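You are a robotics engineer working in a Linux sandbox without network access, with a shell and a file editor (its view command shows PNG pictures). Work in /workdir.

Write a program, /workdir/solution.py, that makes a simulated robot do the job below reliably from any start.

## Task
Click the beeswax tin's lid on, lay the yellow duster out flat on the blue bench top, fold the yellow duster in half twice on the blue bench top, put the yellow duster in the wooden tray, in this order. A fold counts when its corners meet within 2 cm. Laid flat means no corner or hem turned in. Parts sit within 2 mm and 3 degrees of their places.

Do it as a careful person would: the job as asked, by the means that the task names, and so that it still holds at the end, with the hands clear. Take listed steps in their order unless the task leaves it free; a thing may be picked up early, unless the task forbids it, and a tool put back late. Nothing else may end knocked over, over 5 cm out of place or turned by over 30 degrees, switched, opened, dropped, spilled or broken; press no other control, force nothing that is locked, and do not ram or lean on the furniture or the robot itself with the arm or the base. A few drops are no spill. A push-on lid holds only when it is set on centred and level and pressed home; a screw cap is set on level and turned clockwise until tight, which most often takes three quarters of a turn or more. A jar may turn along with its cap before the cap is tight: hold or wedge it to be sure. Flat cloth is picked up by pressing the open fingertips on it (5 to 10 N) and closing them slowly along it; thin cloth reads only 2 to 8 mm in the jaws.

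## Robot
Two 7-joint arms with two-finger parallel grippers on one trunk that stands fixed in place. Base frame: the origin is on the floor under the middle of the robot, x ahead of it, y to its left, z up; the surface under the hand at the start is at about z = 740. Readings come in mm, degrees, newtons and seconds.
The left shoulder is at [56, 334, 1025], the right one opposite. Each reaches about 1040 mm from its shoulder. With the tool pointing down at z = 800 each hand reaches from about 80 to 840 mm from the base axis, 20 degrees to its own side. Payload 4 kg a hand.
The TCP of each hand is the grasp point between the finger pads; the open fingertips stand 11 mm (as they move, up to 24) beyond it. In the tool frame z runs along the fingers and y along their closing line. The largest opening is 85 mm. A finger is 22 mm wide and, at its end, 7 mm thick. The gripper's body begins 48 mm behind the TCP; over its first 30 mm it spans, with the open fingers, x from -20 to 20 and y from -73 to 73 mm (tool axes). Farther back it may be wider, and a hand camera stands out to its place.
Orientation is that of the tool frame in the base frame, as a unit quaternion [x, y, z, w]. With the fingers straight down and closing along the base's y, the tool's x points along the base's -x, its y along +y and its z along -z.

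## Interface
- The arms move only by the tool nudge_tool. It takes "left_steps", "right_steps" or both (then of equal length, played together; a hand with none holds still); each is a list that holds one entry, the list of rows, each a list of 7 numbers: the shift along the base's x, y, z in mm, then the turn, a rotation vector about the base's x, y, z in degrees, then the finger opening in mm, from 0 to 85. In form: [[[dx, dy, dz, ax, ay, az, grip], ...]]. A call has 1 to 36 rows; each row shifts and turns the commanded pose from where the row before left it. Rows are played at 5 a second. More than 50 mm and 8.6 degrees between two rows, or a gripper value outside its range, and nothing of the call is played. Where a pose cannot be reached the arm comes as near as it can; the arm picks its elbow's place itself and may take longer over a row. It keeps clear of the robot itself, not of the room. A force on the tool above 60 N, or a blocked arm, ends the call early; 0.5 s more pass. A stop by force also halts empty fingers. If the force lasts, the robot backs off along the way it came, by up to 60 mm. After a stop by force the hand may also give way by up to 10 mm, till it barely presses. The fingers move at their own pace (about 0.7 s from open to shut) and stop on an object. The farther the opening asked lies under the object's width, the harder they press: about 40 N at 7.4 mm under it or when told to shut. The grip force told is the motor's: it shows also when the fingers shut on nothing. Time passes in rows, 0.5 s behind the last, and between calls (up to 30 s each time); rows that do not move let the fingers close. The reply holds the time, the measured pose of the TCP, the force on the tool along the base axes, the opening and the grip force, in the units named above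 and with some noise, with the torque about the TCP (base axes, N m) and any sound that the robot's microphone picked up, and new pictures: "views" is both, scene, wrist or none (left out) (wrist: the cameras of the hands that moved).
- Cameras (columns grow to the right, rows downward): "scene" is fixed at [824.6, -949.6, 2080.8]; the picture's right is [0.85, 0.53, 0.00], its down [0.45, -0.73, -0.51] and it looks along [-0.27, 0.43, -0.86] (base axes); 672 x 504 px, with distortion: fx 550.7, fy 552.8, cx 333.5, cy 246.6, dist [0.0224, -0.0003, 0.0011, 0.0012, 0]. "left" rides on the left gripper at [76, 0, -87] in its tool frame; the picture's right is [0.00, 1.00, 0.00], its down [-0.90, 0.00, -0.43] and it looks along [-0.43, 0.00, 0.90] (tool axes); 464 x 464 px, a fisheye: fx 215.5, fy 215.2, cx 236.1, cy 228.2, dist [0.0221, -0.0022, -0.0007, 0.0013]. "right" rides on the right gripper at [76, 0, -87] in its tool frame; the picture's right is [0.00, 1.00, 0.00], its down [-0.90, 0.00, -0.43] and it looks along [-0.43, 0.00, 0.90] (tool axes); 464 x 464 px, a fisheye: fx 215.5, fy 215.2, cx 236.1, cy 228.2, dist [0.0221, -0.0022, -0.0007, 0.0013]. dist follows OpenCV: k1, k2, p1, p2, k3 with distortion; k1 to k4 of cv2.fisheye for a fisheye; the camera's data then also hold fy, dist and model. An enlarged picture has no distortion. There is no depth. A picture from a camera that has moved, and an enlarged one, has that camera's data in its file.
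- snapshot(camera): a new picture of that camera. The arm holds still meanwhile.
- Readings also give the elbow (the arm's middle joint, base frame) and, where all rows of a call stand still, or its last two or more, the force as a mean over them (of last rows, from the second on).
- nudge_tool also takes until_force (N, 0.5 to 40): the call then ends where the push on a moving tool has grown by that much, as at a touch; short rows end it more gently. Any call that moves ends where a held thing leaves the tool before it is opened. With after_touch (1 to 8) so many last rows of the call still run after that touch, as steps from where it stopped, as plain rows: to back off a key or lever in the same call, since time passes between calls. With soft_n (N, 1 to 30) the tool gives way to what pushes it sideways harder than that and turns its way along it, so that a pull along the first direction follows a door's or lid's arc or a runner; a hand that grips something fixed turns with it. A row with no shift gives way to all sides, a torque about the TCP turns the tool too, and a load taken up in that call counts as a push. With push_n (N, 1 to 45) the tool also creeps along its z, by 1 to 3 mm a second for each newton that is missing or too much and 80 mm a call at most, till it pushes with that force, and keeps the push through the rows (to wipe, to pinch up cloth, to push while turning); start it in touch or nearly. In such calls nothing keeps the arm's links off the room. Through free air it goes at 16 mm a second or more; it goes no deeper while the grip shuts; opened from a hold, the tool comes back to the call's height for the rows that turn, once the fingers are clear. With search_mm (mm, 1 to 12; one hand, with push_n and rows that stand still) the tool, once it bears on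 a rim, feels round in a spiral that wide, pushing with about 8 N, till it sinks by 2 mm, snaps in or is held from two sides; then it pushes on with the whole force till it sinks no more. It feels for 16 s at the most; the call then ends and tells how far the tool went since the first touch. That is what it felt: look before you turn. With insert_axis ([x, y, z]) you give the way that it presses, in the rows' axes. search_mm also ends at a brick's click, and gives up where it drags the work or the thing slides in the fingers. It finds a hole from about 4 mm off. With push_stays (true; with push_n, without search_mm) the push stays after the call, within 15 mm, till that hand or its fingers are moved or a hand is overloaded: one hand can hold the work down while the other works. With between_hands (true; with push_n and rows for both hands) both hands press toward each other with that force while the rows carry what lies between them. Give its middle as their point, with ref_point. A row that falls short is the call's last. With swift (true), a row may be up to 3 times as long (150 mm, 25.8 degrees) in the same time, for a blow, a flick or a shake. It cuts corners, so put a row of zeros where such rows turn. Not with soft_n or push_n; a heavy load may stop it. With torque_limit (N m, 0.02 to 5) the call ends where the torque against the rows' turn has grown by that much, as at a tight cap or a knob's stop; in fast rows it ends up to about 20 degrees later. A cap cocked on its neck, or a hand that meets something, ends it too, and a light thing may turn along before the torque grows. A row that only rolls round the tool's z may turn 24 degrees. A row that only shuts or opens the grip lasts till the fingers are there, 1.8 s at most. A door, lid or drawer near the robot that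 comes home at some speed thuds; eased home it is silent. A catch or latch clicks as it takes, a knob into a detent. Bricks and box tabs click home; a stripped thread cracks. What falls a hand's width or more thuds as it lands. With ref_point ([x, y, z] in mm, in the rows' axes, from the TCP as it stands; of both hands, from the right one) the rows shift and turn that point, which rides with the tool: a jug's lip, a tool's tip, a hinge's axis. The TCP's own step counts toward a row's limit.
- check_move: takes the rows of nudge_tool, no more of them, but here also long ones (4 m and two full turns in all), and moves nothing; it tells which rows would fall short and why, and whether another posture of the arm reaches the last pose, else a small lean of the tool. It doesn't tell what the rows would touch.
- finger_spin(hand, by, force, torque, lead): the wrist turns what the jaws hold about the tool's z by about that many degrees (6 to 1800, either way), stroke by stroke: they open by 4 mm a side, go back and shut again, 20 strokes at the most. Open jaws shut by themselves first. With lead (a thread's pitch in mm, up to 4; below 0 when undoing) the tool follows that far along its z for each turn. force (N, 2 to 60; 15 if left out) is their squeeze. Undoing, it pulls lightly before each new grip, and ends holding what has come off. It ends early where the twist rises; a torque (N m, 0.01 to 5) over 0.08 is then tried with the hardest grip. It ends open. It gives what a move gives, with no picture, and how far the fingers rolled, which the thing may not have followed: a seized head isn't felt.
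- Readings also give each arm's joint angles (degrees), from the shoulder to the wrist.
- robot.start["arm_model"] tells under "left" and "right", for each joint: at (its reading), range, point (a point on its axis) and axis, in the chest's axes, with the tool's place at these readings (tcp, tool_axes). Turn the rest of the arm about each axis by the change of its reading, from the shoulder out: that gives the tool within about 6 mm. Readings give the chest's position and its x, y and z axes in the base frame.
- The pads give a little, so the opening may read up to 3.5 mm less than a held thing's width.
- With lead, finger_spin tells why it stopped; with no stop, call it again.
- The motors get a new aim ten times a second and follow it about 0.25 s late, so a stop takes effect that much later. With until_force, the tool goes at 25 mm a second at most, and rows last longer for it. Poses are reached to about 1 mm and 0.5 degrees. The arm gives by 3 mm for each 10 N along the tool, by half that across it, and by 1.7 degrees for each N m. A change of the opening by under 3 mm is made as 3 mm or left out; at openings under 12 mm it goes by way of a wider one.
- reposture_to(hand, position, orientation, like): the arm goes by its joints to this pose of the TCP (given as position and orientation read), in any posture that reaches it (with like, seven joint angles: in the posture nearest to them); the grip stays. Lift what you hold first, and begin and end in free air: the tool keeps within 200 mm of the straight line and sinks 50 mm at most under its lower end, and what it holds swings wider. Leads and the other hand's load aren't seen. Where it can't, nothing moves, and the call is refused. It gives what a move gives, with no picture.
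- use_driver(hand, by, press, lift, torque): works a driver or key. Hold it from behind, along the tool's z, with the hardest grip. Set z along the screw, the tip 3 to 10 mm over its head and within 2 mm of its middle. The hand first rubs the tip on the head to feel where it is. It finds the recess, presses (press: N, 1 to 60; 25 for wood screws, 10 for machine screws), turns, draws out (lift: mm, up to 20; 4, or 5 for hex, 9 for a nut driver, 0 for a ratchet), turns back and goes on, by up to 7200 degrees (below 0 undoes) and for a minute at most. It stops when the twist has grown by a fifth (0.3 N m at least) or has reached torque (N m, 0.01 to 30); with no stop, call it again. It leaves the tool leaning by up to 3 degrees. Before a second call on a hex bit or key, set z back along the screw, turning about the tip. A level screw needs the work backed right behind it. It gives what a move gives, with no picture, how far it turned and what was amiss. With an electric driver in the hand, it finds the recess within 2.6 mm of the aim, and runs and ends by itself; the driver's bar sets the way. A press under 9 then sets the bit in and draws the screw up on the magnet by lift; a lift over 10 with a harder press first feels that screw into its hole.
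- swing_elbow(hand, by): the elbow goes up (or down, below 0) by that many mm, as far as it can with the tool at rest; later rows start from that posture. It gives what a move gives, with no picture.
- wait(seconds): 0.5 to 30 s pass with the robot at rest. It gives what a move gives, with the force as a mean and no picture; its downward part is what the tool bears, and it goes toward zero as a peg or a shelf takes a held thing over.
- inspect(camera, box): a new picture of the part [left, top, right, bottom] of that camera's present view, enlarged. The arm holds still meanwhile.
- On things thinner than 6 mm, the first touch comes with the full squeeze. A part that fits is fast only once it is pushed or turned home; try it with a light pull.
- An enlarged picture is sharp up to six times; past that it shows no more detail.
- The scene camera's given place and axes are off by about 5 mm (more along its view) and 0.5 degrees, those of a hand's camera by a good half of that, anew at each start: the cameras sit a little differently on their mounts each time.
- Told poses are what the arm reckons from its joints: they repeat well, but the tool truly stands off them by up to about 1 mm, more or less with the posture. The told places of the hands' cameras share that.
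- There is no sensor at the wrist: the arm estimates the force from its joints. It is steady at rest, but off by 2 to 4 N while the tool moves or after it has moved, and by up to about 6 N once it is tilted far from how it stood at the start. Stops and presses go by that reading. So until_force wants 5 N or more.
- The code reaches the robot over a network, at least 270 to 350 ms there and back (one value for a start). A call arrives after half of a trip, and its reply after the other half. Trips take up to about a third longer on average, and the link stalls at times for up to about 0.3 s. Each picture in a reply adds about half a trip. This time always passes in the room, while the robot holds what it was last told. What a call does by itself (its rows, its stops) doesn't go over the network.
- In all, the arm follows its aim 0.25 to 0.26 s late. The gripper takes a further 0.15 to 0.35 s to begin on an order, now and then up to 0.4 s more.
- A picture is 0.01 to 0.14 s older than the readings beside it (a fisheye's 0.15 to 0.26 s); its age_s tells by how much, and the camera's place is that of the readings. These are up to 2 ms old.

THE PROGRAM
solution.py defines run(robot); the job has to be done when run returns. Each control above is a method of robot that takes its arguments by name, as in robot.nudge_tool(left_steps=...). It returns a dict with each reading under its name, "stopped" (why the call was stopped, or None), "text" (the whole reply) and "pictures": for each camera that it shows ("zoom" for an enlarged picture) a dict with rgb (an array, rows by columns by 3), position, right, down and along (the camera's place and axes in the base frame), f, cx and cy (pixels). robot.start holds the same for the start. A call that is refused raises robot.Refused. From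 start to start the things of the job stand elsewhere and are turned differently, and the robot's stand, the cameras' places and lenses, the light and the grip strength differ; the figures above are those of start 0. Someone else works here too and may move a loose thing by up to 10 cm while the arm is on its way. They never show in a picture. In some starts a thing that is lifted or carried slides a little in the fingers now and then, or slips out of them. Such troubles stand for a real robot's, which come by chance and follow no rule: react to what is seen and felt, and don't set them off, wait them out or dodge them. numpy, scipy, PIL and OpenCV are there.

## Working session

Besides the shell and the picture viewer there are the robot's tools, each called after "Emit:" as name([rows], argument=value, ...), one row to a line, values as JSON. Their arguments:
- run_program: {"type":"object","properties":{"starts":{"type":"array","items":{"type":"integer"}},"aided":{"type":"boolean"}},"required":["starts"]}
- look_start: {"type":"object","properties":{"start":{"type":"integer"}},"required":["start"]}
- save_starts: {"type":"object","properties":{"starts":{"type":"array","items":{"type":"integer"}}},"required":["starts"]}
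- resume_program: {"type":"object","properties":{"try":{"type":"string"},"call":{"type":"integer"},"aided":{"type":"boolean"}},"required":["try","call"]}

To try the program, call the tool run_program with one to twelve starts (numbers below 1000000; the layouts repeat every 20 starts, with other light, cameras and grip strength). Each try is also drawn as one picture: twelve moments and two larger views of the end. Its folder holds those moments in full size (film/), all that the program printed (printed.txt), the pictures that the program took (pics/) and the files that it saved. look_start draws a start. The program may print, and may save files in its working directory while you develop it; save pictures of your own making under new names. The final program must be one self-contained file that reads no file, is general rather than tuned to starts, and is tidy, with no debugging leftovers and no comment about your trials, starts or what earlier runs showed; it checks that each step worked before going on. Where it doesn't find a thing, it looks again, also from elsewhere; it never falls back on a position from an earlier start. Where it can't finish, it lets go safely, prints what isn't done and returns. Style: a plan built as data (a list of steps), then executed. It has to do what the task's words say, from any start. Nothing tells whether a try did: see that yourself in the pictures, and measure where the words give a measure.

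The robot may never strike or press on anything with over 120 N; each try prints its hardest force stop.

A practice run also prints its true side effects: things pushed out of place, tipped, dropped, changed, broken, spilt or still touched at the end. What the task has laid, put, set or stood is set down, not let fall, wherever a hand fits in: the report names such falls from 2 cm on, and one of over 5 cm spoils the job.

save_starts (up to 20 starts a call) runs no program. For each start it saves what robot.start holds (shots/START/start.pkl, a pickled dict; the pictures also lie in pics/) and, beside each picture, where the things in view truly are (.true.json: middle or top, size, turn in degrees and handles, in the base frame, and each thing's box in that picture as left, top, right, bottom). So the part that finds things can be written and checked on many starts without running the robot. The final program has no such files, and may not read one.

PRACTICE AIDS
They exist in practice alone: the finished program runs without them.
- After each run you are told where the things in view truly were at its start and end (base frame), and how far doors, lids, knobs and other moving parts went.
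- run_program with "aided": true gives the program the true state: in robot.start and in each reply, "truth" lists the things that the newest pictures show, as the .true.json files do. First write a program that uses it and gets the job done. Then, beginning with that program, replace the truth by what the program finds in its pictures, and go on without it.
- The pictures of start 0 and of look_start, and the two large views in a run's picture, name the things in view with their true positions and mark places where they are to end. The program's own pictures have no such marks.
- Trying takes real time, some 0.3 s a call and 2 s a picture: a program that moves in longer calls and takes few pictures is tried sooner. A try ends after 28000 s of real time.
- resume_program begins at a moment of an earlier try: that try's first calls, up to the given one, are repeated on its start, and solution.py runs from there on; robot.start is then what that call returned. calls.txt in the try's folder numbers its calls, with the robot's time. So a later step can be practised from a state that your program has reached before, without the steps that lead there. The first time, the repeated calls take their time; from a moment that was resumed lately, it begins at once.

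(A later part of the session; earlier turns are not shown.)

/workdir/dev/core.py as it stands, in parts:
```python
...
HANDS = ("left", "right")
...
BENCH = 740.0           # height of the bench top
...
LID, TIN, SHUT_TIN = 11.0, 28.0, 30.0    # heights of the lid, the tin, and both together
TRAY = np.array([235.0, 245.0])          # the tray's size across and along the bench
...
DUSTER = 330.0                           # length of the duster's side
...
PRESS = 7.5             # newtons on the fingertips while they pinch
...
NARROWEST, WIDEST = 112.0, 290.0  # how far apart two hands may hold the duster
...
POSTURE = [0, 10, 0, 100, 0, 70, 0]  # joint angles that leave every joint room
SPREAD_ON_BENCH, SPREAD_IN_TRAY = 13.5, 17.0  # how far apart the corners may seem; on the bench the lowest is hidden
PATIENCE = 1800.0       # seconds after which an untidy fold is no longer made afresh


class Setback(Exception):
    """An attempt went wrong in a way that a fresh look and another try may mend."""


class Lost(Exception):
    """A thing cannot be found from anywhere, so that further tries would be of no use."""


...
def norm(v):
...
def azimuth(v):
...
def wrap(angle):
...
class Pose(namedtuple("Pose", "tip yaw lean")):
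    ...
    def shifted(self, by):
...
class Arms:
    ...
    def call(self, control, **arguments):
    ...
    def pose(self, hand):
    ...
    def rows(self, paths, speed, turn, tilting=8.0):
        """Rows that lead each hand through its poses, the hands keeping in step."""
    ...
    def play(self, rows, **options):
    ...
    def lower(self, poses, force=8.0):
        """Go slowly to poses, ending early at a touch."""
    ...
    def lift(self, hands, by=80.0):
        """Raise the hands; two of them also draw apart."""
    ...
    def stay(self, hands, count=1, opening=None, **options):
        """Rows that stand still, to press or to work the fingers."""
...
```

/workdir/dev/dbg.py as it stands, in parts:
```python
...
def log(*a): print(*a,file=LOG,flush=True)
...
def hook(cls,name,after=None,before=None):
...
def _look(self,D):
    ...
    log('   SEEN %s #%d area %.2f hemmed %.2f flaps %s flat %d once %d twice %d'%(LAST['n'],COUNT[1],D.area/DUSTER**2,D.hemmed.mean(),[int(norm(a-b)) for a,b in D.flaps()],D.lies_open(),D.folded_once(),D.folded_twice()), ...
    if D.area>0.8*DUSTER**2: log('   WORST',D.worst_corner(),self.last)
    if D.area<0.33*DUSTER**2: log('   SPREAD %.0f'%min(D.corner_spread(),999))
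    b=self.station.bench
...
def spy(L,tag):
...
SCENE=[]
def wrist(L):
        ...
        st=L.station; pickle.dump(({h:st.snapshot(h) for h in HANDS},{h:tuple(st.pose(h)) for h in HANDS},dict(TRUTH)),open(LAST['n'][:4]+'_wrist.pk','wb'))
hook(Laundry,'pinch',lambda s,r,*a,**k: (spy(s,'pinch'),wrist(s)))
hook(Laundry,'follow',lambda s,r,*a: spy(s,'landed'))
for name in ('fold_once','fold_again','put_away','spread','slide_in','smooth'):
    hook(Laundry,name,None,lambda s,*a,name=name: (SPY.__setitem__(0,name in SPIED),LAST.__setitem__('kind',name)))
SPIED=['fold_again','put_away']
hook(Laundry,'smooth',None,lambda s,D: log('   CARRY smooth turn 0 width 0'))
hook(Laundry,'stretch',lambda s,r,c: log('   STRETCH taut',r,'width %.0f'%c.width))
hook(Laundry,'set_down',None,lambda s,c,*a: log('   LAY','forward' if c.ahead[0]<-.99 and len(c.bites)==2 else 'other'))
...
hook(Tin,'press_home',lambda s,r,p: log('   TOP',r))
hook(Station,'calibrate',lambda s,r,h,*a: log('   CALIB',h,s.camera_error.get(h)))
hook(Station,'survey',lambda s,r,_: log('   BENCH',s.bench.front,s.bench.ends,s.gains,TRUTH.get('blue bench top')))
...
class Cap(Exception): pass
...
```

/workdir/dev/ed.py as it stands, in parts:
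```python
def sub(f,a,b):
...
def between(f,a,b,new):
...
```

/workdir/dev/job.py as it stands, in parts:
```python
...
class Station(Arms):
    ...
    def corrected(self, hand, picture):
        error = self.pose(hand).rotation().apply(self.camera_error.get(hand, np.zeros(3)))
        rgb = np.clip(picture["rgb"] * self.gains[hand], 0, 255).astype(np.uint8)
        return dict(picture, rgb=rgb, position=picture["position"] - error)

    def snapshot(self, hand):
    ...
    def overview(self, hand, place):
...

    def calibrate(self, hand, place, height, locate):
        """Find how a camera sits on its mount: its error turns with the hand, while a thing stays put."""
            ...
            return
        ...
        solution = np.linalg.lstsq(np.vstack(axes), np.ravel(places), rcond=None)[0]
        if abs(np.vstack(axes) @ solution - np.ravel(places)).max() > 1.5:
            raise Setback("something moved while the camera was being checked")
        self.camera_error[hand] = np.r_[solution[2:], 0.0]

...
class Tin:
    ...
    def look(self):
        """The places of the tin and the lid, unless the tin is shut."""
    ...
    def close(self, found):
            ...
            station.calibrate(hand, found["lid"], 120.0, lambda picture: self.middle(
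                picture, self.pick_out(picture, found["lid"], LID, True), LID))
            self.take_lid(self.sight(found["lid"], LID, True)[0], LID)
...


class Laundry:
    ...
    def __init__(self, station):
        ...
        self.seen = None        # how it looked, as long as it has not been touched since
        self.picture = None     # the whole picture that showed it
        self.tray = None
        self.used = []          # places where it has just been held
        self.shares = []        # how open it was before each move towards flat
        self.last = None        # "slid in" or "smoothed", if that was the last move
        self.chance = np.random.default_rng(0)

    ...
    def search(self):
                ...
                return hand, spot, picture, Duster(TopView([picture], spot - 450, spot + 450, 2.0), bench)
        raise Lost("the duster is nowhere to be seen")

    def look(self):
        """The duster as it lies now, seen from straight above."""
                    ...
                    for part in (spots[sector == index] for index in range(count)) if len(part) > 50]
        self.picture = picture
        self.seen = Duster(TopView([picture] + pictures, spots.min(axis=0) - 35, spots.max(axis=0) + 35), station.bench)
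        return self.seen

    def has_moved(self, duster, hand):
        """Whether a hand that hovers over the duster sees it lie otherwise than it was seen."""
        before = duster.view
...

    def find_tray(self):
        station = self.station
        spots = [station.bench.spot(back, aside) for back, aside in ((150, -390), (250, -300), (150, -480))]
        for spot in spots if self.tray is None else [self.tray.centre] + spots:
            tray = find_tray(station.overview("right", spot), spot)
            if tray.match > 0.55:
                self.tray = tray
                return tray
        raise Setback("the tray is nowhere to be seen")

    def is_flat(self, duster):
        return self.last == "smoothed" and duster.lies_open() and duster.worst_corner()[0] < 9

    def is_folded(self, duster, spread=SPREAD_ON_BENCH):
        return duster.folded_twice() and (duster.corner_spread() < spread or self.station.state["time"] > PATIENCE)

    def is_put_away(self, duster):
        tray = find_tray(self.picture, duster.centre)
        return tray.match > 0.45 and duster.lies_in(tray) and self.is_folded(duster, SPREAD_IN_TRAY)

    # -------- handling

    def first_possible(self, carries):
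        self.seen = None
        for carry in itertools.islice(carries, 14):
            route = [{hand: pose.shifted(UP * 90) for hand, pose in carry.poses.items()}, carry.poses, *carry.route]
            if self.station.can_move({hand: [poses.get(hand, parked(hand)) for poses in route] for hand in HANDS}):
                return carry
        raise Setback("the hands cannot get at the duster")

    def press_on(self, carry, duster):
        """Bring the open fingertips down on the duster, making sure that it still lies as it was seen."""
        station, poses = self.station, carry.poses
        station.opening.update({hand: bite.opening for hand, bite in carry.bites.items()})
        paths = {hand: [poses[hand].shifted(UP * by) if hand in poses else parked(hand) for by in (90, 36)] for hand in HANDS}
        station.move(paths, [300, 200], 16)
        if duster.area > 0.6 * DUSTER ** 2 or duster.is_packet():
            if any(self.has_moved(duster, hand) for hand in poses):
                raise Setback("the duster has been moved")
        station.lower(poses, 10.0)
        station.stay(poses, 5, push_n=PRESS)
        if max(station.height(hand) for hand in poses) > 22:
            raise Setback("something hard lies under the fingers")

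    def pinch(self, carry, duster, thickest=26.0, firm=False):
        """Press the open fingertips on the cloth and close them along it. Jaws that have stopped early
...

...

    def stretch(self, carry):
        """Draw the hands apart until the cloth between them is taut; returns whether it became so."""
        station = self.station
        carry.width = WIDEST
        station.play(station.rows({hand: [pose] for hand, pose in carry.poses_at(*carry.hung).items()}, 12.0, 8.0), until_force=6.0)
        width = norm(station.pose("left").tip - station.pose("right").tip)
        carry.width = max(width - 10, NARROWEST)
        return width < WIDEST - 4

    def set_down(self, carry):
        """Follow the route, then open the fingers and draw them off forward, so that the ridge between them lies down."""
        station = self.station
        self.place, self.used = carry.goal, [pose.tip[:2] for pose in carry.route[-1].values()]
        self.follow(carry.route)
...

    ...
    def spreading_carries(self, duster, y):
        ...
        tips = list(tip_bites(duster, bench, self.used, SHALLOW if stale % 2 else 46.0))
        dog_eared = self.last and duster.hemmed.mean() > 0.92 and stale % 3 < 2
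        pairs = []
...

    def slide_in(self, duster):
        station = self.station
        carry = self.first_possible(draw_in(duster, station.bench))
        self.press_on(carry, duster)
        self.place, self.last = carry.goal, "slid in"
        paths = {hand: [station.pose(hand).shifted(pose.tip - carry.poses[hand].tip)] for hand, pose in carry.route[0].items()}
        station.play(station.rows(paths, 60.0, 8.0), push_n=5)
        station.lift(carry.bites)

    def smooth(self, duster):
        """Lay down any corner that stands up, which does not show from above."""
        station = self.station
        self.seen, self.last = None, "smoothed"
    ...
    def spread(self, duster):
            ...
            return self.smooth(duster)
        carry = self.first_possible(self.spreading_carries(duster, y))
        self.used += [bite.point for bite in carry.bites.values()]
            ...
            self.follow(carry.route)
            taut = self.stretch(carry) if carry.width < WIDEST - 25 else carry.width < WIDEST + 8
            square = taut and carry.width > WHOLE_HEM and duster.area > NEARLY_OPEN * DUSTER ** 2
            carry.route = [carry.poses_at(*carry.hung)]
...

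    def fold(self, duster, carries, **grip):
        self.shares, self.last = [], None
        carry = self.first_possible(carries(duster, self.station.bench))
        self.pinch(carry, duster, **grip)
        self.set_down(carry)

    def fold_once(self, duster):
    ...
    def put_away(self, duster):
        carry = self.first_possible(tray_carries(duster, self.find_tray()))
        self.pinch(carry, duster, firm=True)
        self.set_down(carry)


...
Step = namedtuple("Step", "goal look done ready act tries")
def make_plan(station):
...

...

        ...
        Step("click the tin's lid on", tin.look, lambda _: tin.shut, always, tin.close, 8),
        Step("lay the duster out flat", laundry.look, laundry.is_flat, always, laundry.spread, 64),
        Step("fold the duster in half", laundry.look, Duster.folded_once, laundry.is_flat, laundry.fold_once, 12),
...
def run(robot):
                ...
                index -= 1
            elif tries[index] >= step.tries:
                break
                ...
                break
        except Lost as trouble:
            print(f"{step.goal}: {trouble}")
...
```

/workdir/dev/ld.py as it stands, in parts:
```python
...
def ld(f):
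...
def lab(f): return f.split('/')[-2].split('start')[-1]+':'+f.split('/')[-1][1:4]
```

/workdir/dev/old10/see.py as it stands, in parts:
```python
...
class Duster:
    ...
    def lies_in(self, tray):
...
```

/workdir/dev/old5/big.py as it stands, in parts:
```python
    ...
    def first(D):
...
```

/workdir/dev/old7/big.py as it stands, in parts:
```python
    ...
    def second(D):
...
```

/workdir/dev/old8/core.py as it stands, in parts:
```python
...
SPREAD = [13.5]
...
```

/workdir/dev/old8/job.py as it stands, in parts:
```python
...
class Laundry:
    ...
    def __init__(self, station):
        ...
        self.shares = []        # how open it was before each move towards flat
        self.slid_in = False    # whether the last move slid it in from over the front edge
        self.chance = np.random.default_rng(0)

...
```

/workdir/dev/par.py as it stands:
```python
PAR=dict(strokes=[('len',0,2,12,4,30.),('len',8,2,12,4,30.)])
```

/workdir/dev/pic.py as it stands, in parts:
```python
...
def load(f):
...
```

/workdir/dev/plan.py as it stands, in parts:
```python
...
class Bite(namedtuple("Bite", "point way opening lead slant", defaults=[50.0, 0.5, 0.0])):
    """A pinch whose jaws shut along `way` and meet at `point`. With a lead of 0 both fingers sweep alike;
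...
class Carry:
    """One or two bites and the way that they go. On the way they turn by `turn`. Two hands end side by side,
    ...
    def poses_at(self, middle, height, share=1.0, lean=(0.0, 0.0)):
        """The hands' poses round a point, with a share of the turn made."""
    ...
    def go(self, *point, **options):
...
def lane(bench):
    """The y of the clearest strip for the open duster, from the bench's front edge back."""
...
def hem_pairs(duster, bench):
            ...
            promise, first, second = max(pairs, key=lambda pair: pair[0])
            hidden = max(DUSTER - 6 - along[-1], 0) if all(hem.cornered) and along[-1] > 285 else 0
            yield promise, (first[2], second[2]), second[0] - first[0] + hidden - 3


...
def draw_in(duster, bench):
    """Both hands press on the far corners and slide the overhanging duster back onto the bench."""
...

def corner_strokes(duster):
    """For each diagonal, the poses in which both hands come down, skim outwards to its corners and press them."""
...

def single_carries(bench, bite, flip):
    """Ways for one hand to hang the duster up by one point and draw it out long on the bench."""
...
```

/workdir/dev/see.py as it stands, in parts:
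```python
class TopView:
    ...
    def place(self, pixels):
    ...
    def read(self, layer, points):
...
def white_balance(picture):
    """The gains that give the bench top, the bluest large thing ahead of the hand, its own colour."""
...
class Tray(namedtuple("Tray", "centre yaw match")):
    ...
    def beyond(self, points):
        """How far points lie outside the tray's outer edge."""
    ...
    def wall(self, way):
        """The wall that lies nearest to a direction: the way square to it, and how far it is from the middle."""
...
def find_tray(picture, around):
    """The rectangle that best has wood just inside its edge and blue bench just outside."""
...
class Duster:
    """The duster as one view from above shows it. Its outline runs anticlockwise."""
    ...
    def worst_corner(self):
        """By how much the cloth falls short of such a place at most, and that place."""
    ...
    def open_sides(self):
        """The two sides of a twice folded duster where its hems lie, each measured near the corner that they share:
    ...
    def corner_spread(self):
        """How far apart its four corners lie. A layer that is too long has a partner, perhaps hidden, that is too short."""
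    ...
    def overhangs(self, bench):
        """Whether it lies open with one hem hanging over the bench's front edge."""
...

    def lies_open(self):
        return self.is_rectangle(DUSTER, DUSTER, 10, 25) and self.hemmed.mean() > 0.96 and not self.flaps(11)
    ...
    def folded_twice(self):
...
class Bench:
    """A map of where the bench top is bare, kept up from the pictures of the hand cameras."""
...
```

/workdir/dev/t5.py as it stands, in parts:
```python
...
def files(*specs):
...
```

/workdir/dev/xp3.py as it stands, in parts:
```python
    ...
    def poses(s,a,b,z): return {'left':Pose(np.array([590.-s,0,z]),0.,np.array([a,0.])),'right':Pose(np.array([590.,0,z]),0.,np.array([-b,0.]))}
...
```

```bash
cd /workdir/dev; cat > p2.py <<'E'
from ed import *
# ---- core
between('core.py','SPREAD_ON_BENCH, SPREAD_IN_TRAY =','class Setback','''SPREAD_ON_BENCH = 13.5  # how far apart the folded corners may seem there, where the lowest is hidden
SPREAD_IN_TRAY = 20.0   # the same in the tray, where the lowest shows
PATIENCE = 1800.0       # seconds after which an untidy fold is no longer made afresh
TIME_LIMIT = 2200.0     # seconds after which the job is given up


''')
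sub('core.py','''class Lost(Exception):
    """A thing cannot be found from anywhere, so that further tries would be of no use."""''','''class DeadEnd(Exception):
    """Further tries would be of no use."""''')
# ---- see
sub('see.py','''    def lies_open(self):''','''    def lies_open(self):''')
# ---- plan
sub('plan.py','''            hidden = max(DUSTER - 6 - along[-1], 0) if all(hem.cornered) and along[-1] > 285 else 0
            yield promise, (first[2], second[2]), second[0] - first[0] + hidden - 3
''','''            yield promise, (first[2], second[2]), min(second[0] - first[0] - 3, WIDEST)
''')
between('plan.py','def corner_strokes(duster):','def single_carries(','')
s=open('plan.py').read().rstrip('\n')+'''


def wall_strokes(duster, tray):
    """The right hand presses on the top layer where it falls short and slides the duster to the tray's wall.
    That holds the longer layers back, while the top one goes on."""
    side, beside = sorted(duster.open_sides(), key=lambda side: -side.short)
    way, distance = tray.wall(-side.inward)
    bite = Bite(side.point + side.inward * 25, beside.inward, 30.0, 0.0)
    carry = Carry({"right": bite}, wrap(azimuth(way) - azimuth(-side.inward)))
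    if carry.poses:
        touch = bite.point + way * (distance - 23 - (bite.point - tray.centre) @ way)
        aside = np.clip((beside.excess - 4 - beside.short) / 2, -6, 6)
        for point in (touch, touch + way * 9 + beside.inward * aside):
            carry.go(point, carry.poses["right"].tip[2] - BENCH)
        carry.goal = duster.centre + touch - bite.point
        yield carry


'''
open('plan.py','w').write(s)
# ---- job
sub('job.py','''        rgb = np.clip(picture["rgb"] * self.gains[hand], 0, 255).astype(np.uint8)
        return dict(picture, rgb=rgb, position=picture["position"] - error)
''','''        rgb = picture["rgb"] * self.gains[hand]
        rgb[..., 2] /= np.maximum(rgb[..., 1] / 255, 1.0)  # overexposed yellow must not turn pale
        return dict(picture, rgb=np.clip(rgb, 0, 255).astype(np.uint8), position=picture["position"] - error)
''')
sub('job.py','''        self.tray = None
        self.used = [] ''','''        self.trays = []         # the tray, each time that it was found
        self.used = [] ''')
sub('job.py','''        self.last = None        # "slid in" or "smoothed", if that was the last move
''','''        self.slid_in = False    # whether the last move slid it back onto the bench
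        self.strokes = 0        # how often it has been slid to the tray's wall since it was put there
''')
sub('job.py','raise Lost("the duster','raise DeadEnd("the duster')
sub('job.py','except Lost as','except DeadEnd as')
between('job.py','    def find_tray(self):','    # -------- handling','''    def find_tray(self):
        station = self.station
        spots = [station.bench.spot(back, aside) for back, aside in ((150, -390), (250, -300), (150, -480))]
        for spot in [tray.centre for tray in self.trays[-1:]] + spots:
            tray = find_tray(station.overview("right", spot), spot)
            if tray.match > 0.55:
                self.trays.append(tray)
                return tray
        raise Setback("the tray is nowhere to be seen")

    def tray_around(self, duster):
        """The tray, if the duster lies in it."""
        tray = find_tray(self.picture, duster.centre)
        return tray if tray.match > 0.45 and tray.beyond(duster.outline).max() < 2 else None

    def is_late(self):
        return self.station.state["time"] > PATIENCE

    def is_flat(self, duster):
        """A corner that stands up shows as a short one; the longer that lasts, the more of it is borne."""
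        return duster.lies_open() and (duster.worst_corner()[0] < 9 + len(self.shares) / 2 or self.is_late())

    def is_folded(self, duster):
        return duster.folded_twice() and (duster.corner_spread() < SPREAD_ON_BENCH or self.is_late())

    def needs_squaring(self, duster):
        """Whether the top layer is short, by no more than strokes can mend that do not push the tray out of place."""
        tray = self.tray_around(duster)
        return (tray is not None and norm(tray.centre - self.trays[0].centre) < 30 and self.strokes < 3
                and SHORT < max(side.short for side in duster.open_sides()) < 32)

    def is_put_away(self, duster):
        if not self.trays or self.tray_around(duster) is None or not duster.folded_twice():
            return False
        return duster.corner_spread() < SPREAD_IN_TRAY or self.needs_squaring(duster) or self.is_late()

    def is_squared(self, duster):
        return self.is_put_away(duster) and duster.corner_spread() < SPREAD_IN_TRAY and not self.needs_squaring(duster)

''')
sub('core.py','PATIENCE = 1800.0 ','SHORT = 12.5            # a top layer that falls short by more than this is squared up\nPATIENCE = 1800.0 ')
sub('job.py','''    def press_on(self, carry, duster):''','''    def press_on(self, carry, duster, force=PRESS):''')
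sub('job.py','''        station.lower(poses, 10.0)
        station.stay(poses, 5, push_n=PRESS)
''','''        station.lower(poses, force + 2.5)
        station.stay(poses, 5, push_n=force)
''')
sub('job.py','''    def pinch(self, carry''','''    def slide(self, carry, force, speed):
        """Slide the duster along with the fingertips that press on it."""
        station, self.place = self.station, carry.goal
        sunk = {hand: station.pose(hand).tip - pose.tip for hand, pose in carry.poses.items()}
        paths = {hand: [poses[hand].shifted(by) for poses in carry.route] for hand, by in sunk.items()}
        station.play(station.rows(paths, speed, 8.0), push_n=force)
        station.lift(carry.bites)

    def pinch(self, carry''')
between('job.py','    def stretch(self, carry):','    def set_down(','''    def stretch(self, carry):
        """Draw the hands apart until the cloth between them is taut; returns whether it is."""
        station, whole_hem = self.station, WIDEST - 25 < carry.width < WIDEST + 8
        if carry.width > WIDEST - 8:
            return whole_hem
        carry.width = WIDEST
        station.play(station.rows({hand: [pose] for hand, pose in carry.poses_at(*carry.hung).items()}, 12.0, 8.0), until_force=6.0)
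        width = norm(station.pose("left").tip - station.pose("right").tip)
        if width < WIDEST - 4:
            carry.width = max(width - 10, NARROWEST)
        return whole_hem or width < WIDEST - 4

''')
sub('job.py','dog_eared = self.last and','dog_eared = self.slid_in and')
between('job.py','    def slide_in(self, duster):','        carry = self.first_possible(self.spreading_carries','''    def slide_in(self, duster):
        carry = self.first_possible(draw_in(duster, self.station.bench))
        self.press_on(carry, duster)
        self.slid_in = True
        self.slide(carry, 5.0, 60.0)

    def spread(self, duster):
        """One move towards a flat duster."""
        bench, y = self.station.bench, lane(self.station.bench)
        if duster.overhangs(bench) and not self.slid_in:
            return self.slide_in(duster)
''')
sub('job.py','''        self.last = None
        self.pinch(carry, duster)''','''        self.slid_in = False
        self.pinch(carry, duster)''')
sub('job.py','''            taut = self.stretch(carry) if carry.width < WIDEST - 25 else carry.width < WIDEST + 8
            square = taut and carry.width''','''            square = self.stretch(carry) and carry.width''')
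sub('job.py','''        self.shares, self.last = [], None
        carry = self.first_possible(carries(duster, self.station.bench))
        self.pinch(carry, duster, **grip)
''','''        carry = self.first_possible(carries(duster, self.station.bench))
        self.shares, self.slid_in = [], False
        self.pinch(carry, duster, **grip)
''')
sub('job.py','''        self.pinch(carry, duster, firm=True)
        self.set_down(carry)
''','''        self.strokes = 0
        self.pinch(carry, duster, firm=True)
        self.set_down(carry)

    def square(self, duster):
        """One stroke to the tray's wall, for which the right hand's camera has to be checked first."""
        station, tray = self.station, self.tray_around(duster)
        if not self.needs_squaring(duster):
            raise DeadEnd("the corners lie too far apart, and there is no time to fold afresh")
        if "right" not in station.camera_error:
            self.seen = None
            return station.calibrate("right", tray.centre, 300.0, lambda picture: find_tray(picture, tray.centre).centre)
        self.strokes += 1
        carry = self.first_possible(wall_strokes(duster, tray))
        self.press_on(carry, duster, 4.0)
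        self.slide(carry, 4.0, 30.0)
''')
between('job.py','        Step("lay the duster out flat"','    ]\n','''        Step("lay the duster out flat", laundry.look, laundry.is_flat, always, laundry.spread, 120),
        Step("fold the duster in half", laundry.look, Duster.folded_once, laundry.is_flat, laundry.fold_once, 24),
        Step("fold the duster in half again", laundry.look, laundry.is_folded, Duster.folded_once, laundry.fold_again, 20),
        Step("put the duster in the tray", laundry.look, laundry.is_put_away, laundry.is_folded, laundry.put_away, 12),
        Step("square the duster's corners", laundry.look, laundry.is_squared, laundry.is_put_away, laundry.square, 24),
''')
sub('job.py','elif tries[index] >= step.tries:','elif tries[index] >= step.tries or station.state["time"] > TIME_LIMIT:')
# ---- dbg
sub('dbg.py',"D.worst_corner(),self.last)","D.worst_corner(),'slid in' if self.slid_in else None)")
sub('dbg.py',"log('   SPREAD %.0f'%min(D.corner_spread(),999))","log('   SPREAD',[(int(s.short),int(s.excess)) for s in D.open_sides()],'%.0f'%min(D.corner_spread(),999))")
sub('dbg.py',"'spread','slide_in','smooth'","'spread','slide_in','square'")
sub('dbg.py',"hook(Laundry,'smooth',None,lambda s,D: log('   CARRY smooth turn 0 width 0'))\n","hook(Laundry,'slide',lambda s,r,*a: spy(s,'slid'))\n")
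sub('dbg.py',"SPIED=['fold_again','put_away']","SPIED=['square']")
sub('dbg.py',"lambda s,r,*a,**k: (spy(s,'pinch'),wrist(s)))","lambda s,r,*a,**k: spy(s,'pinch'))")
E
python3 p2.py; ./mk.sh core.py see.py plan.py job.py; cd ..; python3 -m py_compile solution.py; grep -n "self.last\|self.tray\b\|TRAY /\|Lost\|lies_in" solution.py; cd dev; cat mock.py | head -70
```

```text
440:        return (abs((points - self.centre) @ self.axes().T) - TRAY / 2).max(axis=-1)
958:        gate = tray.centre - way * (TRAY / 2 + 50)
from ld import *
class Fake:
    class Refused(Exception): pass
    def __init__(s,pic):
        s.pic=pic; s.start={'time':0}; s.p={}; s.g={}; s.n=0
        for h in HANDS: q=parked(h); s.p[h]=[q.tcp(),q.rotation()]; s.g[h]=85
        s.start=s.rep()
    def rep(s,**k):
        r={'stopped':None,'text':'','time':s.n*.2,'pictures':{'left':s.pic,'right':s.pic,'zoom':s.pic}}
        for h in HANDS: r.update({h+'_position':s.p[h][0].copy(),h+'_orientation':s.p[h][1].as_quat(),h+'_finger_gap':max(s.g[h],2.4),h+'_grip_force':20,h+'_joint angles':[0]*7})
        return r
    def nudge_tool(s,**k):
        for h in HANDS:
            for r in k.get(h+'_steps',[[]])[0]:
                assert k.get('swift') or norm(r[:3])<=50 and norm(r[3:6])<=8.6,r
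                assert not(k.get('swift') and 'push_n' in k)
                s.p[h]=[s.p[h][0]+r[:3],Rotation.from_rotvec(r[3:6],degrees=True)*s.p[h][1]]; s.g[h]=r[6]
        s.n+=len(next(v for a,v in k.items() if 'steps' in a)[0])+5
        if V: print('    ',*[f'{h} {s.p[h][0]} g{s.g[h]:.0f}' for h in HANDS],{a:v for a,v in k.items() if 'steps' not in a})
        return s.rep()
    def check_move(s,**k):
        assert all(len(v[0])<=36 for v in k.values()); return s.rep()
    def snapshot(s,**k): return s.rep()
V=1
def go(spec,act):
    f=files(spec)[0]; D,B,T=ld(f); R=Fake(D.view._src[0][0] if hasattr(D.view,'_src') else pickle.load(open(f,'rb'))[0][0][0]); st=Station(R); st.bench=B; L=Laundry(st)
    t=T['duster tray']; L.tray=Tray(np.array(t['top'][:2]),t['yaw']+90,1); L.find_tray=lambda:L.tray; L.has_moved=lambda *a:False
    fp=L.first_possible
    def show(cs):
        c=fp(cs); L.c=c; return c
    L.first_possible=show
    print('==',spec,act,B.front,L.tray.centre); getattr(L,act)(D); print('  time',R.n*.2)
    for ps in [L.c.poses]+L.c.route: print('  ',*[f'{h} {p.tip} y{p.yaw:.0f} l{p.lean} o{overreach(h,p.tip,p.lean):.0f}' for h,p in ps.items()])
if __name__=='__main__':
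    V=0
    go('043_start13:15','spread'); go('043_start0:6','fold_once'); go('043_start0:7','fold_again'); go('043_start19:12','fold_again'); go('043_start1:8','fold_again'); go('042_start1:20','put_away'); go('042_start13:15','put_away')
```

```bash
cd /workdir/dev; cat > p3.py <<'E'
from ed import *
sub('plan.py','(TRAY / 2 + 50)','(TRAY[1] / 2 + 50)')
sub('job.py','''        self.picture = None     # the whole picture that showed it
''','''        self.lies_in = None     # the tray, if it was seen in that
''')
sub('job.py','''        self.picture = picture
''','')
sub('job.py','''spots.max(axis=0) + 35), station.bench)
        return self.seen
''','''spots.max(axis=0) + 35), station.bench)
        tray = find_tray(picture, self.seen.centre) if self.trays else None
        self.lies_in = tray if tray and tray.match > 0.45 and tray.beyond(self.seen.outline).max() < 2 else None
        return self.seen
''')
between('job.py','    def tray_around(self','    def is_late(','')
between('job.py','        tray = self.tray_around(duster)\n        return (tray is not','    def is_squared(','''        return (norm(self.lies_in.centre - self.trays[0].centre) < 30 and self.strokes < 3
                and SHORT < max(side.short for side in duster.open_sides()) < 32)

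    def is_put_away(self, duster):
        return (self.lies_in is not None and duster.folded_twice()
                and (duster.corner_spread() < SPREAD_IN_TRAY or self.needs_squaring(duster) or self.is_late()))

''')
sub('job.py','self.station, self.tray_around(duster)','self.station, self.lies_in')
sub('job.py','def calibrate(self, hand, place, height, locate):','def calibrate(self, hand, place, height, locate, within):')
sub('job.py','.max() > 1.5:\n            raise Setback("something moved','.max() > within:\n            raise Setback("something moved')
sub('job.py','found["lid"], LID, True), LID))','found["lid"], LID, True), LID), 1.5)')
sub('job.py','find_tray(picture, tray.centre).centre)','find_tray(picture, tray.centre).centre, 3.0)')
sub('dbg.py',"hook(Station,'calibrate',","hook(Station,'calibrate',")
E
python3 p3.py; ./mk.sh core.py see.py plan.py job.py; cat > t40.py <<'E'
from mock import *
import time
np.set_printoptions(precision=1)
for f in files('052_start41:1,2,3','047_start66:18','047_start70:18','047_start71:21','047_start72:10','047_start74:19','046_start52:13','046_start57:9'):
    D,B,T=ld(f); pic=pickle.load(open(f,'rb'))[0][0][0]; t0=time.time(); tr=find_tray(pic,D.centre); t=T['duster tray']
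    print(lab(f),'%.2fs'%(time.time()-t0),tr.centre-t['top'][:2],tr.yaw,t['yaw']+90,'%.2f'%tr.match,'beyond %.1f'%tr.beyond(D.outline).max(),np.array(T['yellow duster']['own_corners'])[:,:2].mean(0))
    for c in wall_strokes(D,tr):
        for ps in [c.poses]+c.route: print('  ',*[f'{h} {p.tip} y{p.yaw:.0f} l{p.lean}' for h,p in ps.items()])
E
python3 t40.py
```

```text
41:001 0.22s [2.9 4.2] -4 -5.0 0.82 beyond -22.6 [ 565.2 -253.5]
   right [ 540.3 -266.2  742.7] y86 l[0. 0.]
   right [ 542.7 -232.   742.7] y84 l[0. 0.]
   right [ 537.3 -222.6  742.7] y84 l[0. 0.]
41:002 0.22s [2.8 3.5] -4 -5.0 0.82 beyond 1.7 [ 565.5 -216. ]
   right [ 544.2 -223.9  742.7] y88 l[0. 0.]
   right [ 543.8 -229.8  742.7] y87 l[0. 0.]
   right [ 538.4 -220.6  742.7] y87 l[0. 0.]
41:003 0.21s [2.8 2.9] -4 -4.0 0.82 beyond -1.0 [ 562.2 -210.5]
   right [ 537.4 -224.1  742.7] y90 l[0. 0.]
   right [ 537.2 -227.1  742.7] y88 l[0. 0.]
   right [ 531.8 -218.1  742.7] y88 l[0. 0.]
66:018 0.22s [0.4 1.1] -6 -5.0 0.91 beyond -23.2 [ 620.5 -347.2]
   right [ 586.9 -357.4  742.7] y76 l[0. 0.]
   right [ 591.3 -316.   742.7] y78 l[0. 0.]
   right [ 590.8 -306.7  742.7] y78 l[0. 0.]
70:018 0.21s [1.2 1.6] 0 0.0 0.87 beyond -28.1 [ 497.5 -380.2]
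   right [ 465.6 -390.   742.7] y-90 l[-0. -0.]
   right [ 465.6 -354.9  742.7] y-94 l[0. 0.]
   right [ 464.6 -345.9  742.7] y-94 l[0. 0.]
71:021 0.21s [ 4.1 -0.1] 4 5.0 0.96 beyond -22.7 [ 467.5 -450.5]
   right [ 440.4 -471.6  742.7] y-90 l[ 0. -0.]
   right [ 437.  -424.   742.7] y-91 l[0. 0.]
   right [ 437.2 -415.   742.7] y-91 l[0. 0.]
72:010 0.21s [1.7 3.9] 0 1.0 0.91 beyond -17.1 [ 557.5 -376. ]
   right [ 527.7 -390.5  742.7] y-88 l[ 0. -0.]
   right [ 527.7 -354.6  742.7] y-92 l[0. 0.]
   right [ 525.4 -345.6  742.7] y-92 l[0. 0.]
74:019 0.21s [-3.1  3. ] 0 0.0 0.89 beyond -10.6 [ 580.8 -345.2]
   right [ 543.2 -363.4  742.7] y-83 l[ 0. -0.]
   right [ 543.2 -323.5  742.7] y-89 l[0. 0.]
   right [ 544.  -314.4  742.7] y-89 l[0. 0.]
52:013 0.21s [-0.3  2.9] 0 1.0 0.88 beyond -25.8 [ 564.5 -374.2]
   right [ 537.1 -389.   742.7] y-92 l[-0. -0.]
   right [ 537.1 -355.6  742.7] y-95 l[0. 0.]
   right [ 532.6 -346.5  742.7] y-95 l[0. 0.]
57:009 0.22s [-4.3  4.4] -6 -6.0 0.90 beyond -19.3 [ 517.2 -356.2]
   right [ 478.3 -361.2  742.7] y87 l[0. 0.]
   right [ 481.4 -331.6  742.7] y80 l[0. 0.]
   right [ 480.4 -322.6  742.7] y80 l[0. 0.]
```

```bash
cd /workdir/dev; cat > p4.py <<'E'
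from ed import *
between('plan.py','    bite = Bite(side.point + side.inward * 25','        aside = np.clip(','''    start = side.point + side.inward * 25
    room = distance - 23 - (start - tray.centre) @ way
    touch = start + way * room
    carry = Carry({"right": Bite(start if room > 0 else touch, beside.inward, 30.0, 0.0)}, wrap(azimuth(way) - azimuth(-side.inward)))
    if carry.poses:
''')
sub('plan.py','duster.centre + touch - bite.point','duster.centre + touch - start')
sub('job.py','.outline).max() < 2 else','.outline).max() < 5 else')
E
python3 p4.py; tail -22 plan.py; cat > x6.py <<'E'

_mp=make_plan
def _stop(*a): raise Cap()
def make_plan(st):
    plan=_mp(st); L=plan[2].look.__self__; st.strongest=35
    SCENE.append(st.call('snapshot',camera='scene')['pictures']['scene'])
    for h in HANDS: st.gains[h]*=white_balance(st.snapshot(h))
    B=Bench([st.snapshot(h) for h in HANDS]); B.front=330.; B.ends=np.array([-608.,588]); st.bench=B; L.place=np.array([465.,42.])
    first=[True]
    def gate():
        if not first: raise Cap()
        first.pop(); return True
    return [Step('gate',gate,bool,bool,None,1)]+plan[5:]
E
echo 'PAR=0; SHORT=9.5; SPREAD_ON_BENCH=24' > par.py; ./mk.sh core.py see.py plan.py job.py draw.py dbg.py x6.py par.py; python3 -m py_compile ../solution.py
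```

```text
        carry.go(tray.centre - way * 80, 85)
        beyond = norm(last - first) / 2 - 54
        yield carry.land(tray.centre + way * beyond, way, beyond, TRAY_FLOOR + 4)


def wall_strokes(duster, tray):
    """The right hand presses on the top layer where it falls short and slides the duster to the tray's wall.
    That holds the longer layers back, while the top one goes on."""
    side, beside = sorted(duster.open_sides(), key=lambda side: -side.short)
    way, distance = tray.wall(-side.inward)
    start = side.point + side.inward * 25
    room = distance - 23 - (start - tray.centre) @ way
    touch = start + way * room
    carry = Carry({"right": Bite(start if room > 0 else touch, beside.inward, 30.0, 0.0)}, wrap(azimuth(way) - azimuth(-side.inward)))
    if carry.poses:
        aside = np.clip((beside.excess - 4 - beside.short) / 2, -6, 6)
        for point in (touch, touch + way * 9 + beside.inward * aside):
            carry.go(point, carry.poses["right"].tip[2] - BENCH)
        carry.goal = duster.centre + touch - start
        yield carry
```

Emit:
resume_program(try="045_start41", call=123, aided=true)

```text
start 41: the program ran to its end; ended at 308 s after 45 calls; force stops 0; side effects: none; picture: runs/053_start41/film.png
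truly, at the start (base frame, mm): beeswax tin middle [406.0, 381.0, 754.0], turned -22.0 degrees; beeswax lid middle [425.0, 507.0, 745.0], turned -43.0 degrees; yellow duster middle [431.0, -94.0, 761.0], its own corners [[470.0, -41.0, 741.0], [548.0, -124.0, 747.0], [393.0, -53.0, 784.0], [352.0, -20.0, 741.0]], 22% lying open; blue bench top top [628.0, -10.0, 740.0], turned -90.0 degrees; duster tray top [483.0, -326.0, 745.0], turned -95.0 degrees
truly, at the end (base frame, mm): beeswax tin middle [406.0, 381.0, 754.0], turned -22.0 degrees; beeswax lid middle [425.0, 507.0, 745.0], turned -43.0 degrees; yellow duster middle [486.0, -291.0, 750.0], its own corners [[569.0, -217.0, 748.0], [571.0, -217.0, 746.0], [573.0, -226.0, 753.0], [565.0, -216.0, 749.0]], 26% lying open; blue bench top top [628.0, -10.0, 740.0], turned -90.0 degrees; duster tray top [483.0, -326.0, 745.0], turned -95.0 degrees; wooden tray middle [483.0, -326.0, 755.0], turned -95.0 degrees
Done.
```

```bash
cd /workdir; tail -60 runs/053_start41/log.txt; wc -l dev/core.py dev/see.py dev/plan.py dev/job.py; cat dev/big.py; cat dev/mk.sh
```

```text
[view_from] t=246.7 #6 real=4845 l:[403.5, 85.7, 1063.5] F[0.1, -1.5, -2.7] T[0.48, 0.18, 0.01] g84.8/0.1 r:[400.3, -480.9, 1052.6] F[-0.3, -0.6, 0.0] T[0.04, 0.07, -0.03] g85.3/0.1 [ 19  17 -22  84   6  80  -6] [-31   9  -8  95   1  75  -1]
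   SEEN x001_look #8 area 0.27 hemmed 0.52 flaps [] flat 0 once 0 twice 1 [171.  167.9 162.3 162.9] [376.1 -43.9 543.9 -40.5 545.8 121.8 383.  126.9]
   cloth [[378, 118, 741], [387, 124, 741], [380, 125, 748], [373, 112, 742]] top 766.0 open 0.25 DIST [11, 10, 16, 8, 10, 18]
   SPREAD [(0, 6), (5, 9)] 10
   IN TRAY False
[view_from] t=251.0 #9 real=4852 l:[399.8, 479.7, 1052.9] F[0.4, 0.3, 0.2] T[0.09, 0.16, -0.01] g84.8/0.0 r:[405.2, -387.2, 1063.1] F[-0.2, -0.2, -0.3] T[-0.02, -0.14, 0.03] g85.3/0.0 [-18   9   7  96  -1  76   1] [-22   6 -14  97   2  77  -2]
   TRAY Tray(centre=array([ 487.3, -321.5]), yaw=-4, match=np.float32(0.79049766)) {'name': 'duster tray', 'top': [483.0, -326.0, 745.0], 'size': [233.0, 223.0], 'yaw': -95.0}
   check: every row is in reach
   CARRY put_away turn -93 width 0 right bite [473.3  41.4] az 179 yaw 89 lean [0. 0.] -> [ 485.1 -353.4  763. ] yaw -4;
[press_on] t=256.0 #12 real=4859 l:[399.2, 479.9, 1052.3] F[2.3, 0.0, -1.5] T[0.28, 0.44, -0.14] g84.8/0.0 r:[513.1, 41.1, 794.0] F[-0.9, -0.9, 0.2] T[0.11, -0.14, -0.02] g79.9/0.1 [-18   9   7  96  -1  75   1] [ 23  56 -33  73  32  60  29]
   MOVED? False
[press_on] t=259.1 #14 real=4865 l:[399.3, 479.9, 1052.2] F[2.1, -0.1, -1.3] T[0.29, 0.41, -0.16] g84.8/0.0 r:[513.1, 41.4, 757.6] F[0.2, 0.3, 0.1] T[0.05, 0.16, 0.02] g79.9/0.1 [-18   9   7  96  -1  75   1] [ 24  59 -31  74  33  56  28]
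[press_on] t=260.9 #15 real=4872 l:[399.2, 479.9, 1052.3] F[2.1, 0.1, -1.4] T[0.26, 0.41, -0.14] g84.8/0.0 r:[513.1, 41.8, 755.4] F[-1.4, -0.7, 6.8] T[-0.01, 0.2, 0.08] g80.7/2.7 [-18   9   7  96  -1  75   1] [ 24  60 -32  74  33  56  29]
[pinch] t=264.1 #16 real=4893 l:[399.0, 479.9, 1052.3] F[2.1, -0.5, -1.4] T[0.28, 0.46, 0.01] g84.8/0.0 r:[477.7, 43.1, 767.4] F[1.9, -1.5, 17.6] T[0.16, 0.18, 0.05] g13.5/24.3 [-18   9   7  96  -1  75   1] [ 25  56 -31  81  33  52  24]
[pinch] t=265.9 #17 real=4903 l:[399.2, 479.9, 1052.2] F[2.2, -0.3, -1.0] T[0.28, 0.44, 0.01] g84.8/0.1 r:[475.4, 42.6, 767.6] F[2.3, 0.7, 7.2] T[0.26, 0.05, -0.02] g8.9/33.6 [-18   9   7  96  -1  75   1] [ 25  56 -31  81  32  52  24]
   LAY other
[follow] t=270.2 #18 real=4938 l:[399.3, 479.8, 1052.2] F[1.9, 1.1, -1.4] T[-0.08, 0.39, -0.12] g84.8/0.2 r:[482.0, -363.6, 779.9] F[0.1, 0.7, 0.4] T[-0.02, 0.1, -0.12] g5.9/24.2 [-18   9   7  96  -1  75   2] [-38  46 -28 106  -3  37  16]
[set_down] t=271.6 #19 real=4946 l:[399.2, 479.9, 1052.2] F[1.4, 0.6, -0.9] T[0.04, 0.35, -0.1] g84.8/0.1 r:[482.2, -363.6, 779.8] F[0.0, 0.5, 0.4] T[-0.06, 0.02, -0.13] g25.9/0.1 [-18   9   7  96  -1  75   1] [-38  46 -28 107  -3  36  16]
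[set_down] t=273.0 #20 real=4954 l:[399.3, 479.8, 1052.2] F[1.4, 0.5, -1.1] T[0.05, 0.36, -0.1] g84.8/0.0 r:[479.4, -397.7, 790.2] F[0.2, 1.1, -0.1] T[-0.07, 0.04, -0.09] g25.9/0.0 [-18   9   7  96  -1  75   1] [-42  46 -28 104  -3  41  19]
[set_down] t=274.5 #21 real=4958 l:[399.3, 479.9, 1052.2] F[1.7, -0.3, -1.7] T[0.18, 0.33, -0.15] g84.8/0.0 r:[479.5, -397.9, 870.2] F[0.2, 1.4, -0.9] T[-0.05, 0.13, -0.13] g25.9/0.1 [-18   9   7  96  -1  75   1] [-44  37 -30 101  -5  52  17]
[view_from] t=276.1 #22 real=4961 l:[400.4, 479.8, 1053.3] F[-0.7, -0.7, -2.2] T[0.11, -0.02, -0.22] g84.8/0.0 r:[411.6, -323.4, 1062.5] F[0.0, -0.7, -0.4] T[0.1, -0.02, -0.02] g84.8/0.1 [-18   9   7  95  -1  76   1] [-26   8 -31  96   4  77  -4]
   SEEN x002_look #24 area 0.28 hemmed 0.54 flaps [19] flat 0 once 0 twice 1 [166.9 163.6 170.8 172.8] [ 397.5 -397.5  560.6 -410.5  572.9 -240.1  400.4 -230.6]
   cloth [[568, -246, 748], [570, -245, 746], [575, -262, 751], [563, -245, 749]] top 773.0 open 0.26 DIST [3, 18, 21, 5, 18, 8]
   SPREAD [(1, 17), (17, 9)] 27
   IN TRAY True
   IN TRAY True
   IN TRAY True
[view_from] t=280.0 #25 real=4970 l:[399.3, 479.8, 1052.9] F[1.1, -1.5, -1.9] T[0.36, 0.34, 0.02] g84.8/0.2 r:[480.1, -396.7, 1063.3] F[0.3, 2.1, -0.7] T[-0.38, 0.05, -0.11] g84.8/0.0 [-18   9   7  95  -1  76   2] [-52  32 -72  83  30  87  67]
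[view_from] t=282.9 #27 real=4976 l:[399.5, 480.0, 1052.3] F[2.0, 0.2, -2.0] T[-0.02, 0.32, -0.1] g84.8/0.1 r:[408.8, -322.8, 1062.6] F[0.9, 0.3, -0.2] T[-0.03, -0.03, 0.01] g84.8/0.1 [-18   9   7  96  -1  76   2] [ -8   7 -11  97   1  77  -1]
[view_from] t=286.0 #29 real=4982 l:[400.0, 480.1, 1052.7] F[0.8, -0.3, -1.9] T[0.11, 0.06, -0.05] g84.8/0.0 r:[477.6, -246.7, 1063.0] F[0.3, 0.5, -0.8] T[-0.17, -0.03, -0.04] g84.8/0.0 [-18   9   7  96  -1  76   2] [ 46  20  50  86 -15  82 -80]
   CALIB right [ 1.8 -2.9  0. ]
[view_from] t=289.1 #31 real=4988 l:[400.2, 480.4, 1053.4] F[0.5, -2.5, -1.8] T[0.58, 0.04, 0.12] g84.8/0.0 r:[412.9, -320.0, 1063.0] F[0.2, 0.7, -0.1] T[-0.02, -0.08, -0.01] g84.8/0.0 [-18   9   7  95  -1  76   1] [ -8   7 -10  96   1  77   0]
   SEEN x003_look #33 area 0.28 hemmed 0.54 flaps [19] flat 0 once 0 twice 1 [167.8 163.4 170.2 172.7] [ 396.7 -401.3  559.8 -412.5  571.1 -242.7  398.7 -233.6]
   cloth [[568, -246, 748], [570, -245, 746], [575, -262, 751], [563, -245, 749]] top 773.0 open 0.26 DIST [3, 18, 21, 5, 18, 8]
   SPREAD [(0, 17), (16, 9)] 27
   IN TRAY True
   IN TRAY True
   check: every row is in reach
   CARRY square turn -1 width 0 right bite [ 541.1 -264.4] az 175 yaw 85 lean [0. 0.] -> [ 537.8 -225.6  742.7] yaw 84;
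[press_on] t=293.6 #35 real=4998 l:[400.5, 479.4, 1053.5] F[0.4, -1.6, -1.5] T[0.36, 0.04, -0.03] g84.8/0.1 r:[541.7, -263.0, 802.2] F[-0.8, -0.1, -0.4] T[0.0, -0.14, -0.04] g30.0/0.1 [-18   9   7  95  -1  76   2] [ -5  43 -21  96  20  44  60]
   MOVED? False
[press_on] t=296.7 #37 real=5008 l:[400.4, 479.4, 1053.4] F[-0.3, -1.6, -0.2] T[0.29, -0.11, -0.07] g84.8/0.0 r:[542.1, -264.7, 774.0] F[-0.5, 0.2, 2.1] T[-0.19, 0.05, 0.04] g30.0/0.1 [-18   9   7  95  -1  76   2] [ -5  46 -20  97  22  41  59]
     > stopped in row 8 (right hand): the force on the tool changed by as much as was asked; the commanded pose now lies on the row's line, as far along as the tool got
[press_on] t=298.6 #38 real=5018 l:[400.4, 479.4, 1053.4] F[-0.2, -1.6, -0.2] T[0.28, -0.09, -0.06] g84.8/0.0 r:[541.7, -264.8, 773.7] F[0.5, 0.7, 3.2] T[-0.19, 0.12, -0.01] g30.0/0.0 [-18   9   7  95  -1  76   2] [ -5  46 -20  98  22  40  59]
[slide] t=300.8 #39 real=5033 l:[400.4, 479.3, 1053.5] F[-0.4, -1.7, -0.2] T[0.31, -0.14, -0.08] g84.8/0.0 r:[539.3, -228.2, 773.9] F[1.2, -3.0, 4.1] T[0.04, 0.02, -0.01] g30.0/0.4 [-18   9   7  95  -1  76   2] [  0  46 -19  96  21  41  55]
[slide] t=302.1 #40 real=5040 l:[400.6, 479.3, 1053.4] F[-0.3, -1.8, 0.1] T[0.35, -0.11, -0.1] g84.8/0.0 r:[538.0, -225.9, 851.9] F[1.0, -0.5, -0.4] T[0.03, 0.14, 0.05] g30.0/0.1 [-18   9   7  95  -1  76   2] [ -2  39 -23  93  17  52  57]
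   SPY slid
   cloth [[569, -217, 748], [571, -217, 746], [573, -226, 753], [565, -216, 749]] top 775.0 open 0.26 DIST [3, 12, 13, 4, 11, 7]
[view_from] t=304.7 #42 real=5046 l:[400.3, 480.3, 1053.4] F[0.0, 0.5, -2.0] T[0.16, 0.03, 0.13] g84.8/0.1 r:[410.7, -299.7, 1063.0] F[0.9, 1.2, -1.2] T[-0.17, 0.04, -0.04] g85.3/0.2 [-18   9   7  95  -1  76   2] [ 4  6 -1 97  0 77  0]
   SEEN x004_look #44 area 0.28 hemmed 0.51 flaps [10, 10] flat 0 once 0 twice 1 [170.8 168.4 162.8 171.4] [ 398.8 -372.6  567.  -379.4  572.4 -216.7  401.6 -201.9]
   cloth [[569, -217, 748], [571, -217, 746], [573, -226, 753], [565, -216, 749]] top 775.0 open 0.26 DIST [3, 12, 13, 4, 11, 7]
   SPREAD [(1, 14), (8, 3)] 18
   IN TRAY True
[run] t=308.0 #45 real=5054 l:[399.5, 479.2, 1052.3] F[0.6, 0.2, -0.3] T[0.19, 0.25, 0.15] g84.8/0.0 r:[400.0, -481.2, 1052.2] F[-0.8, 0.8, -0.7] T[-0.14, -0.16, 0.02] g85.3/0.1 [-18   9   7  96  -1  75   1] [-13   9  13  95  -2  76   3]
  306 dev/core.py
  411 dev/see.py
  265 dev/plan.py
  507 dev/job.py
 1489 total
CAP[0]=720
#!/bin/bash
cd /workdir/dev; cat "$@" > ../solution.py
```

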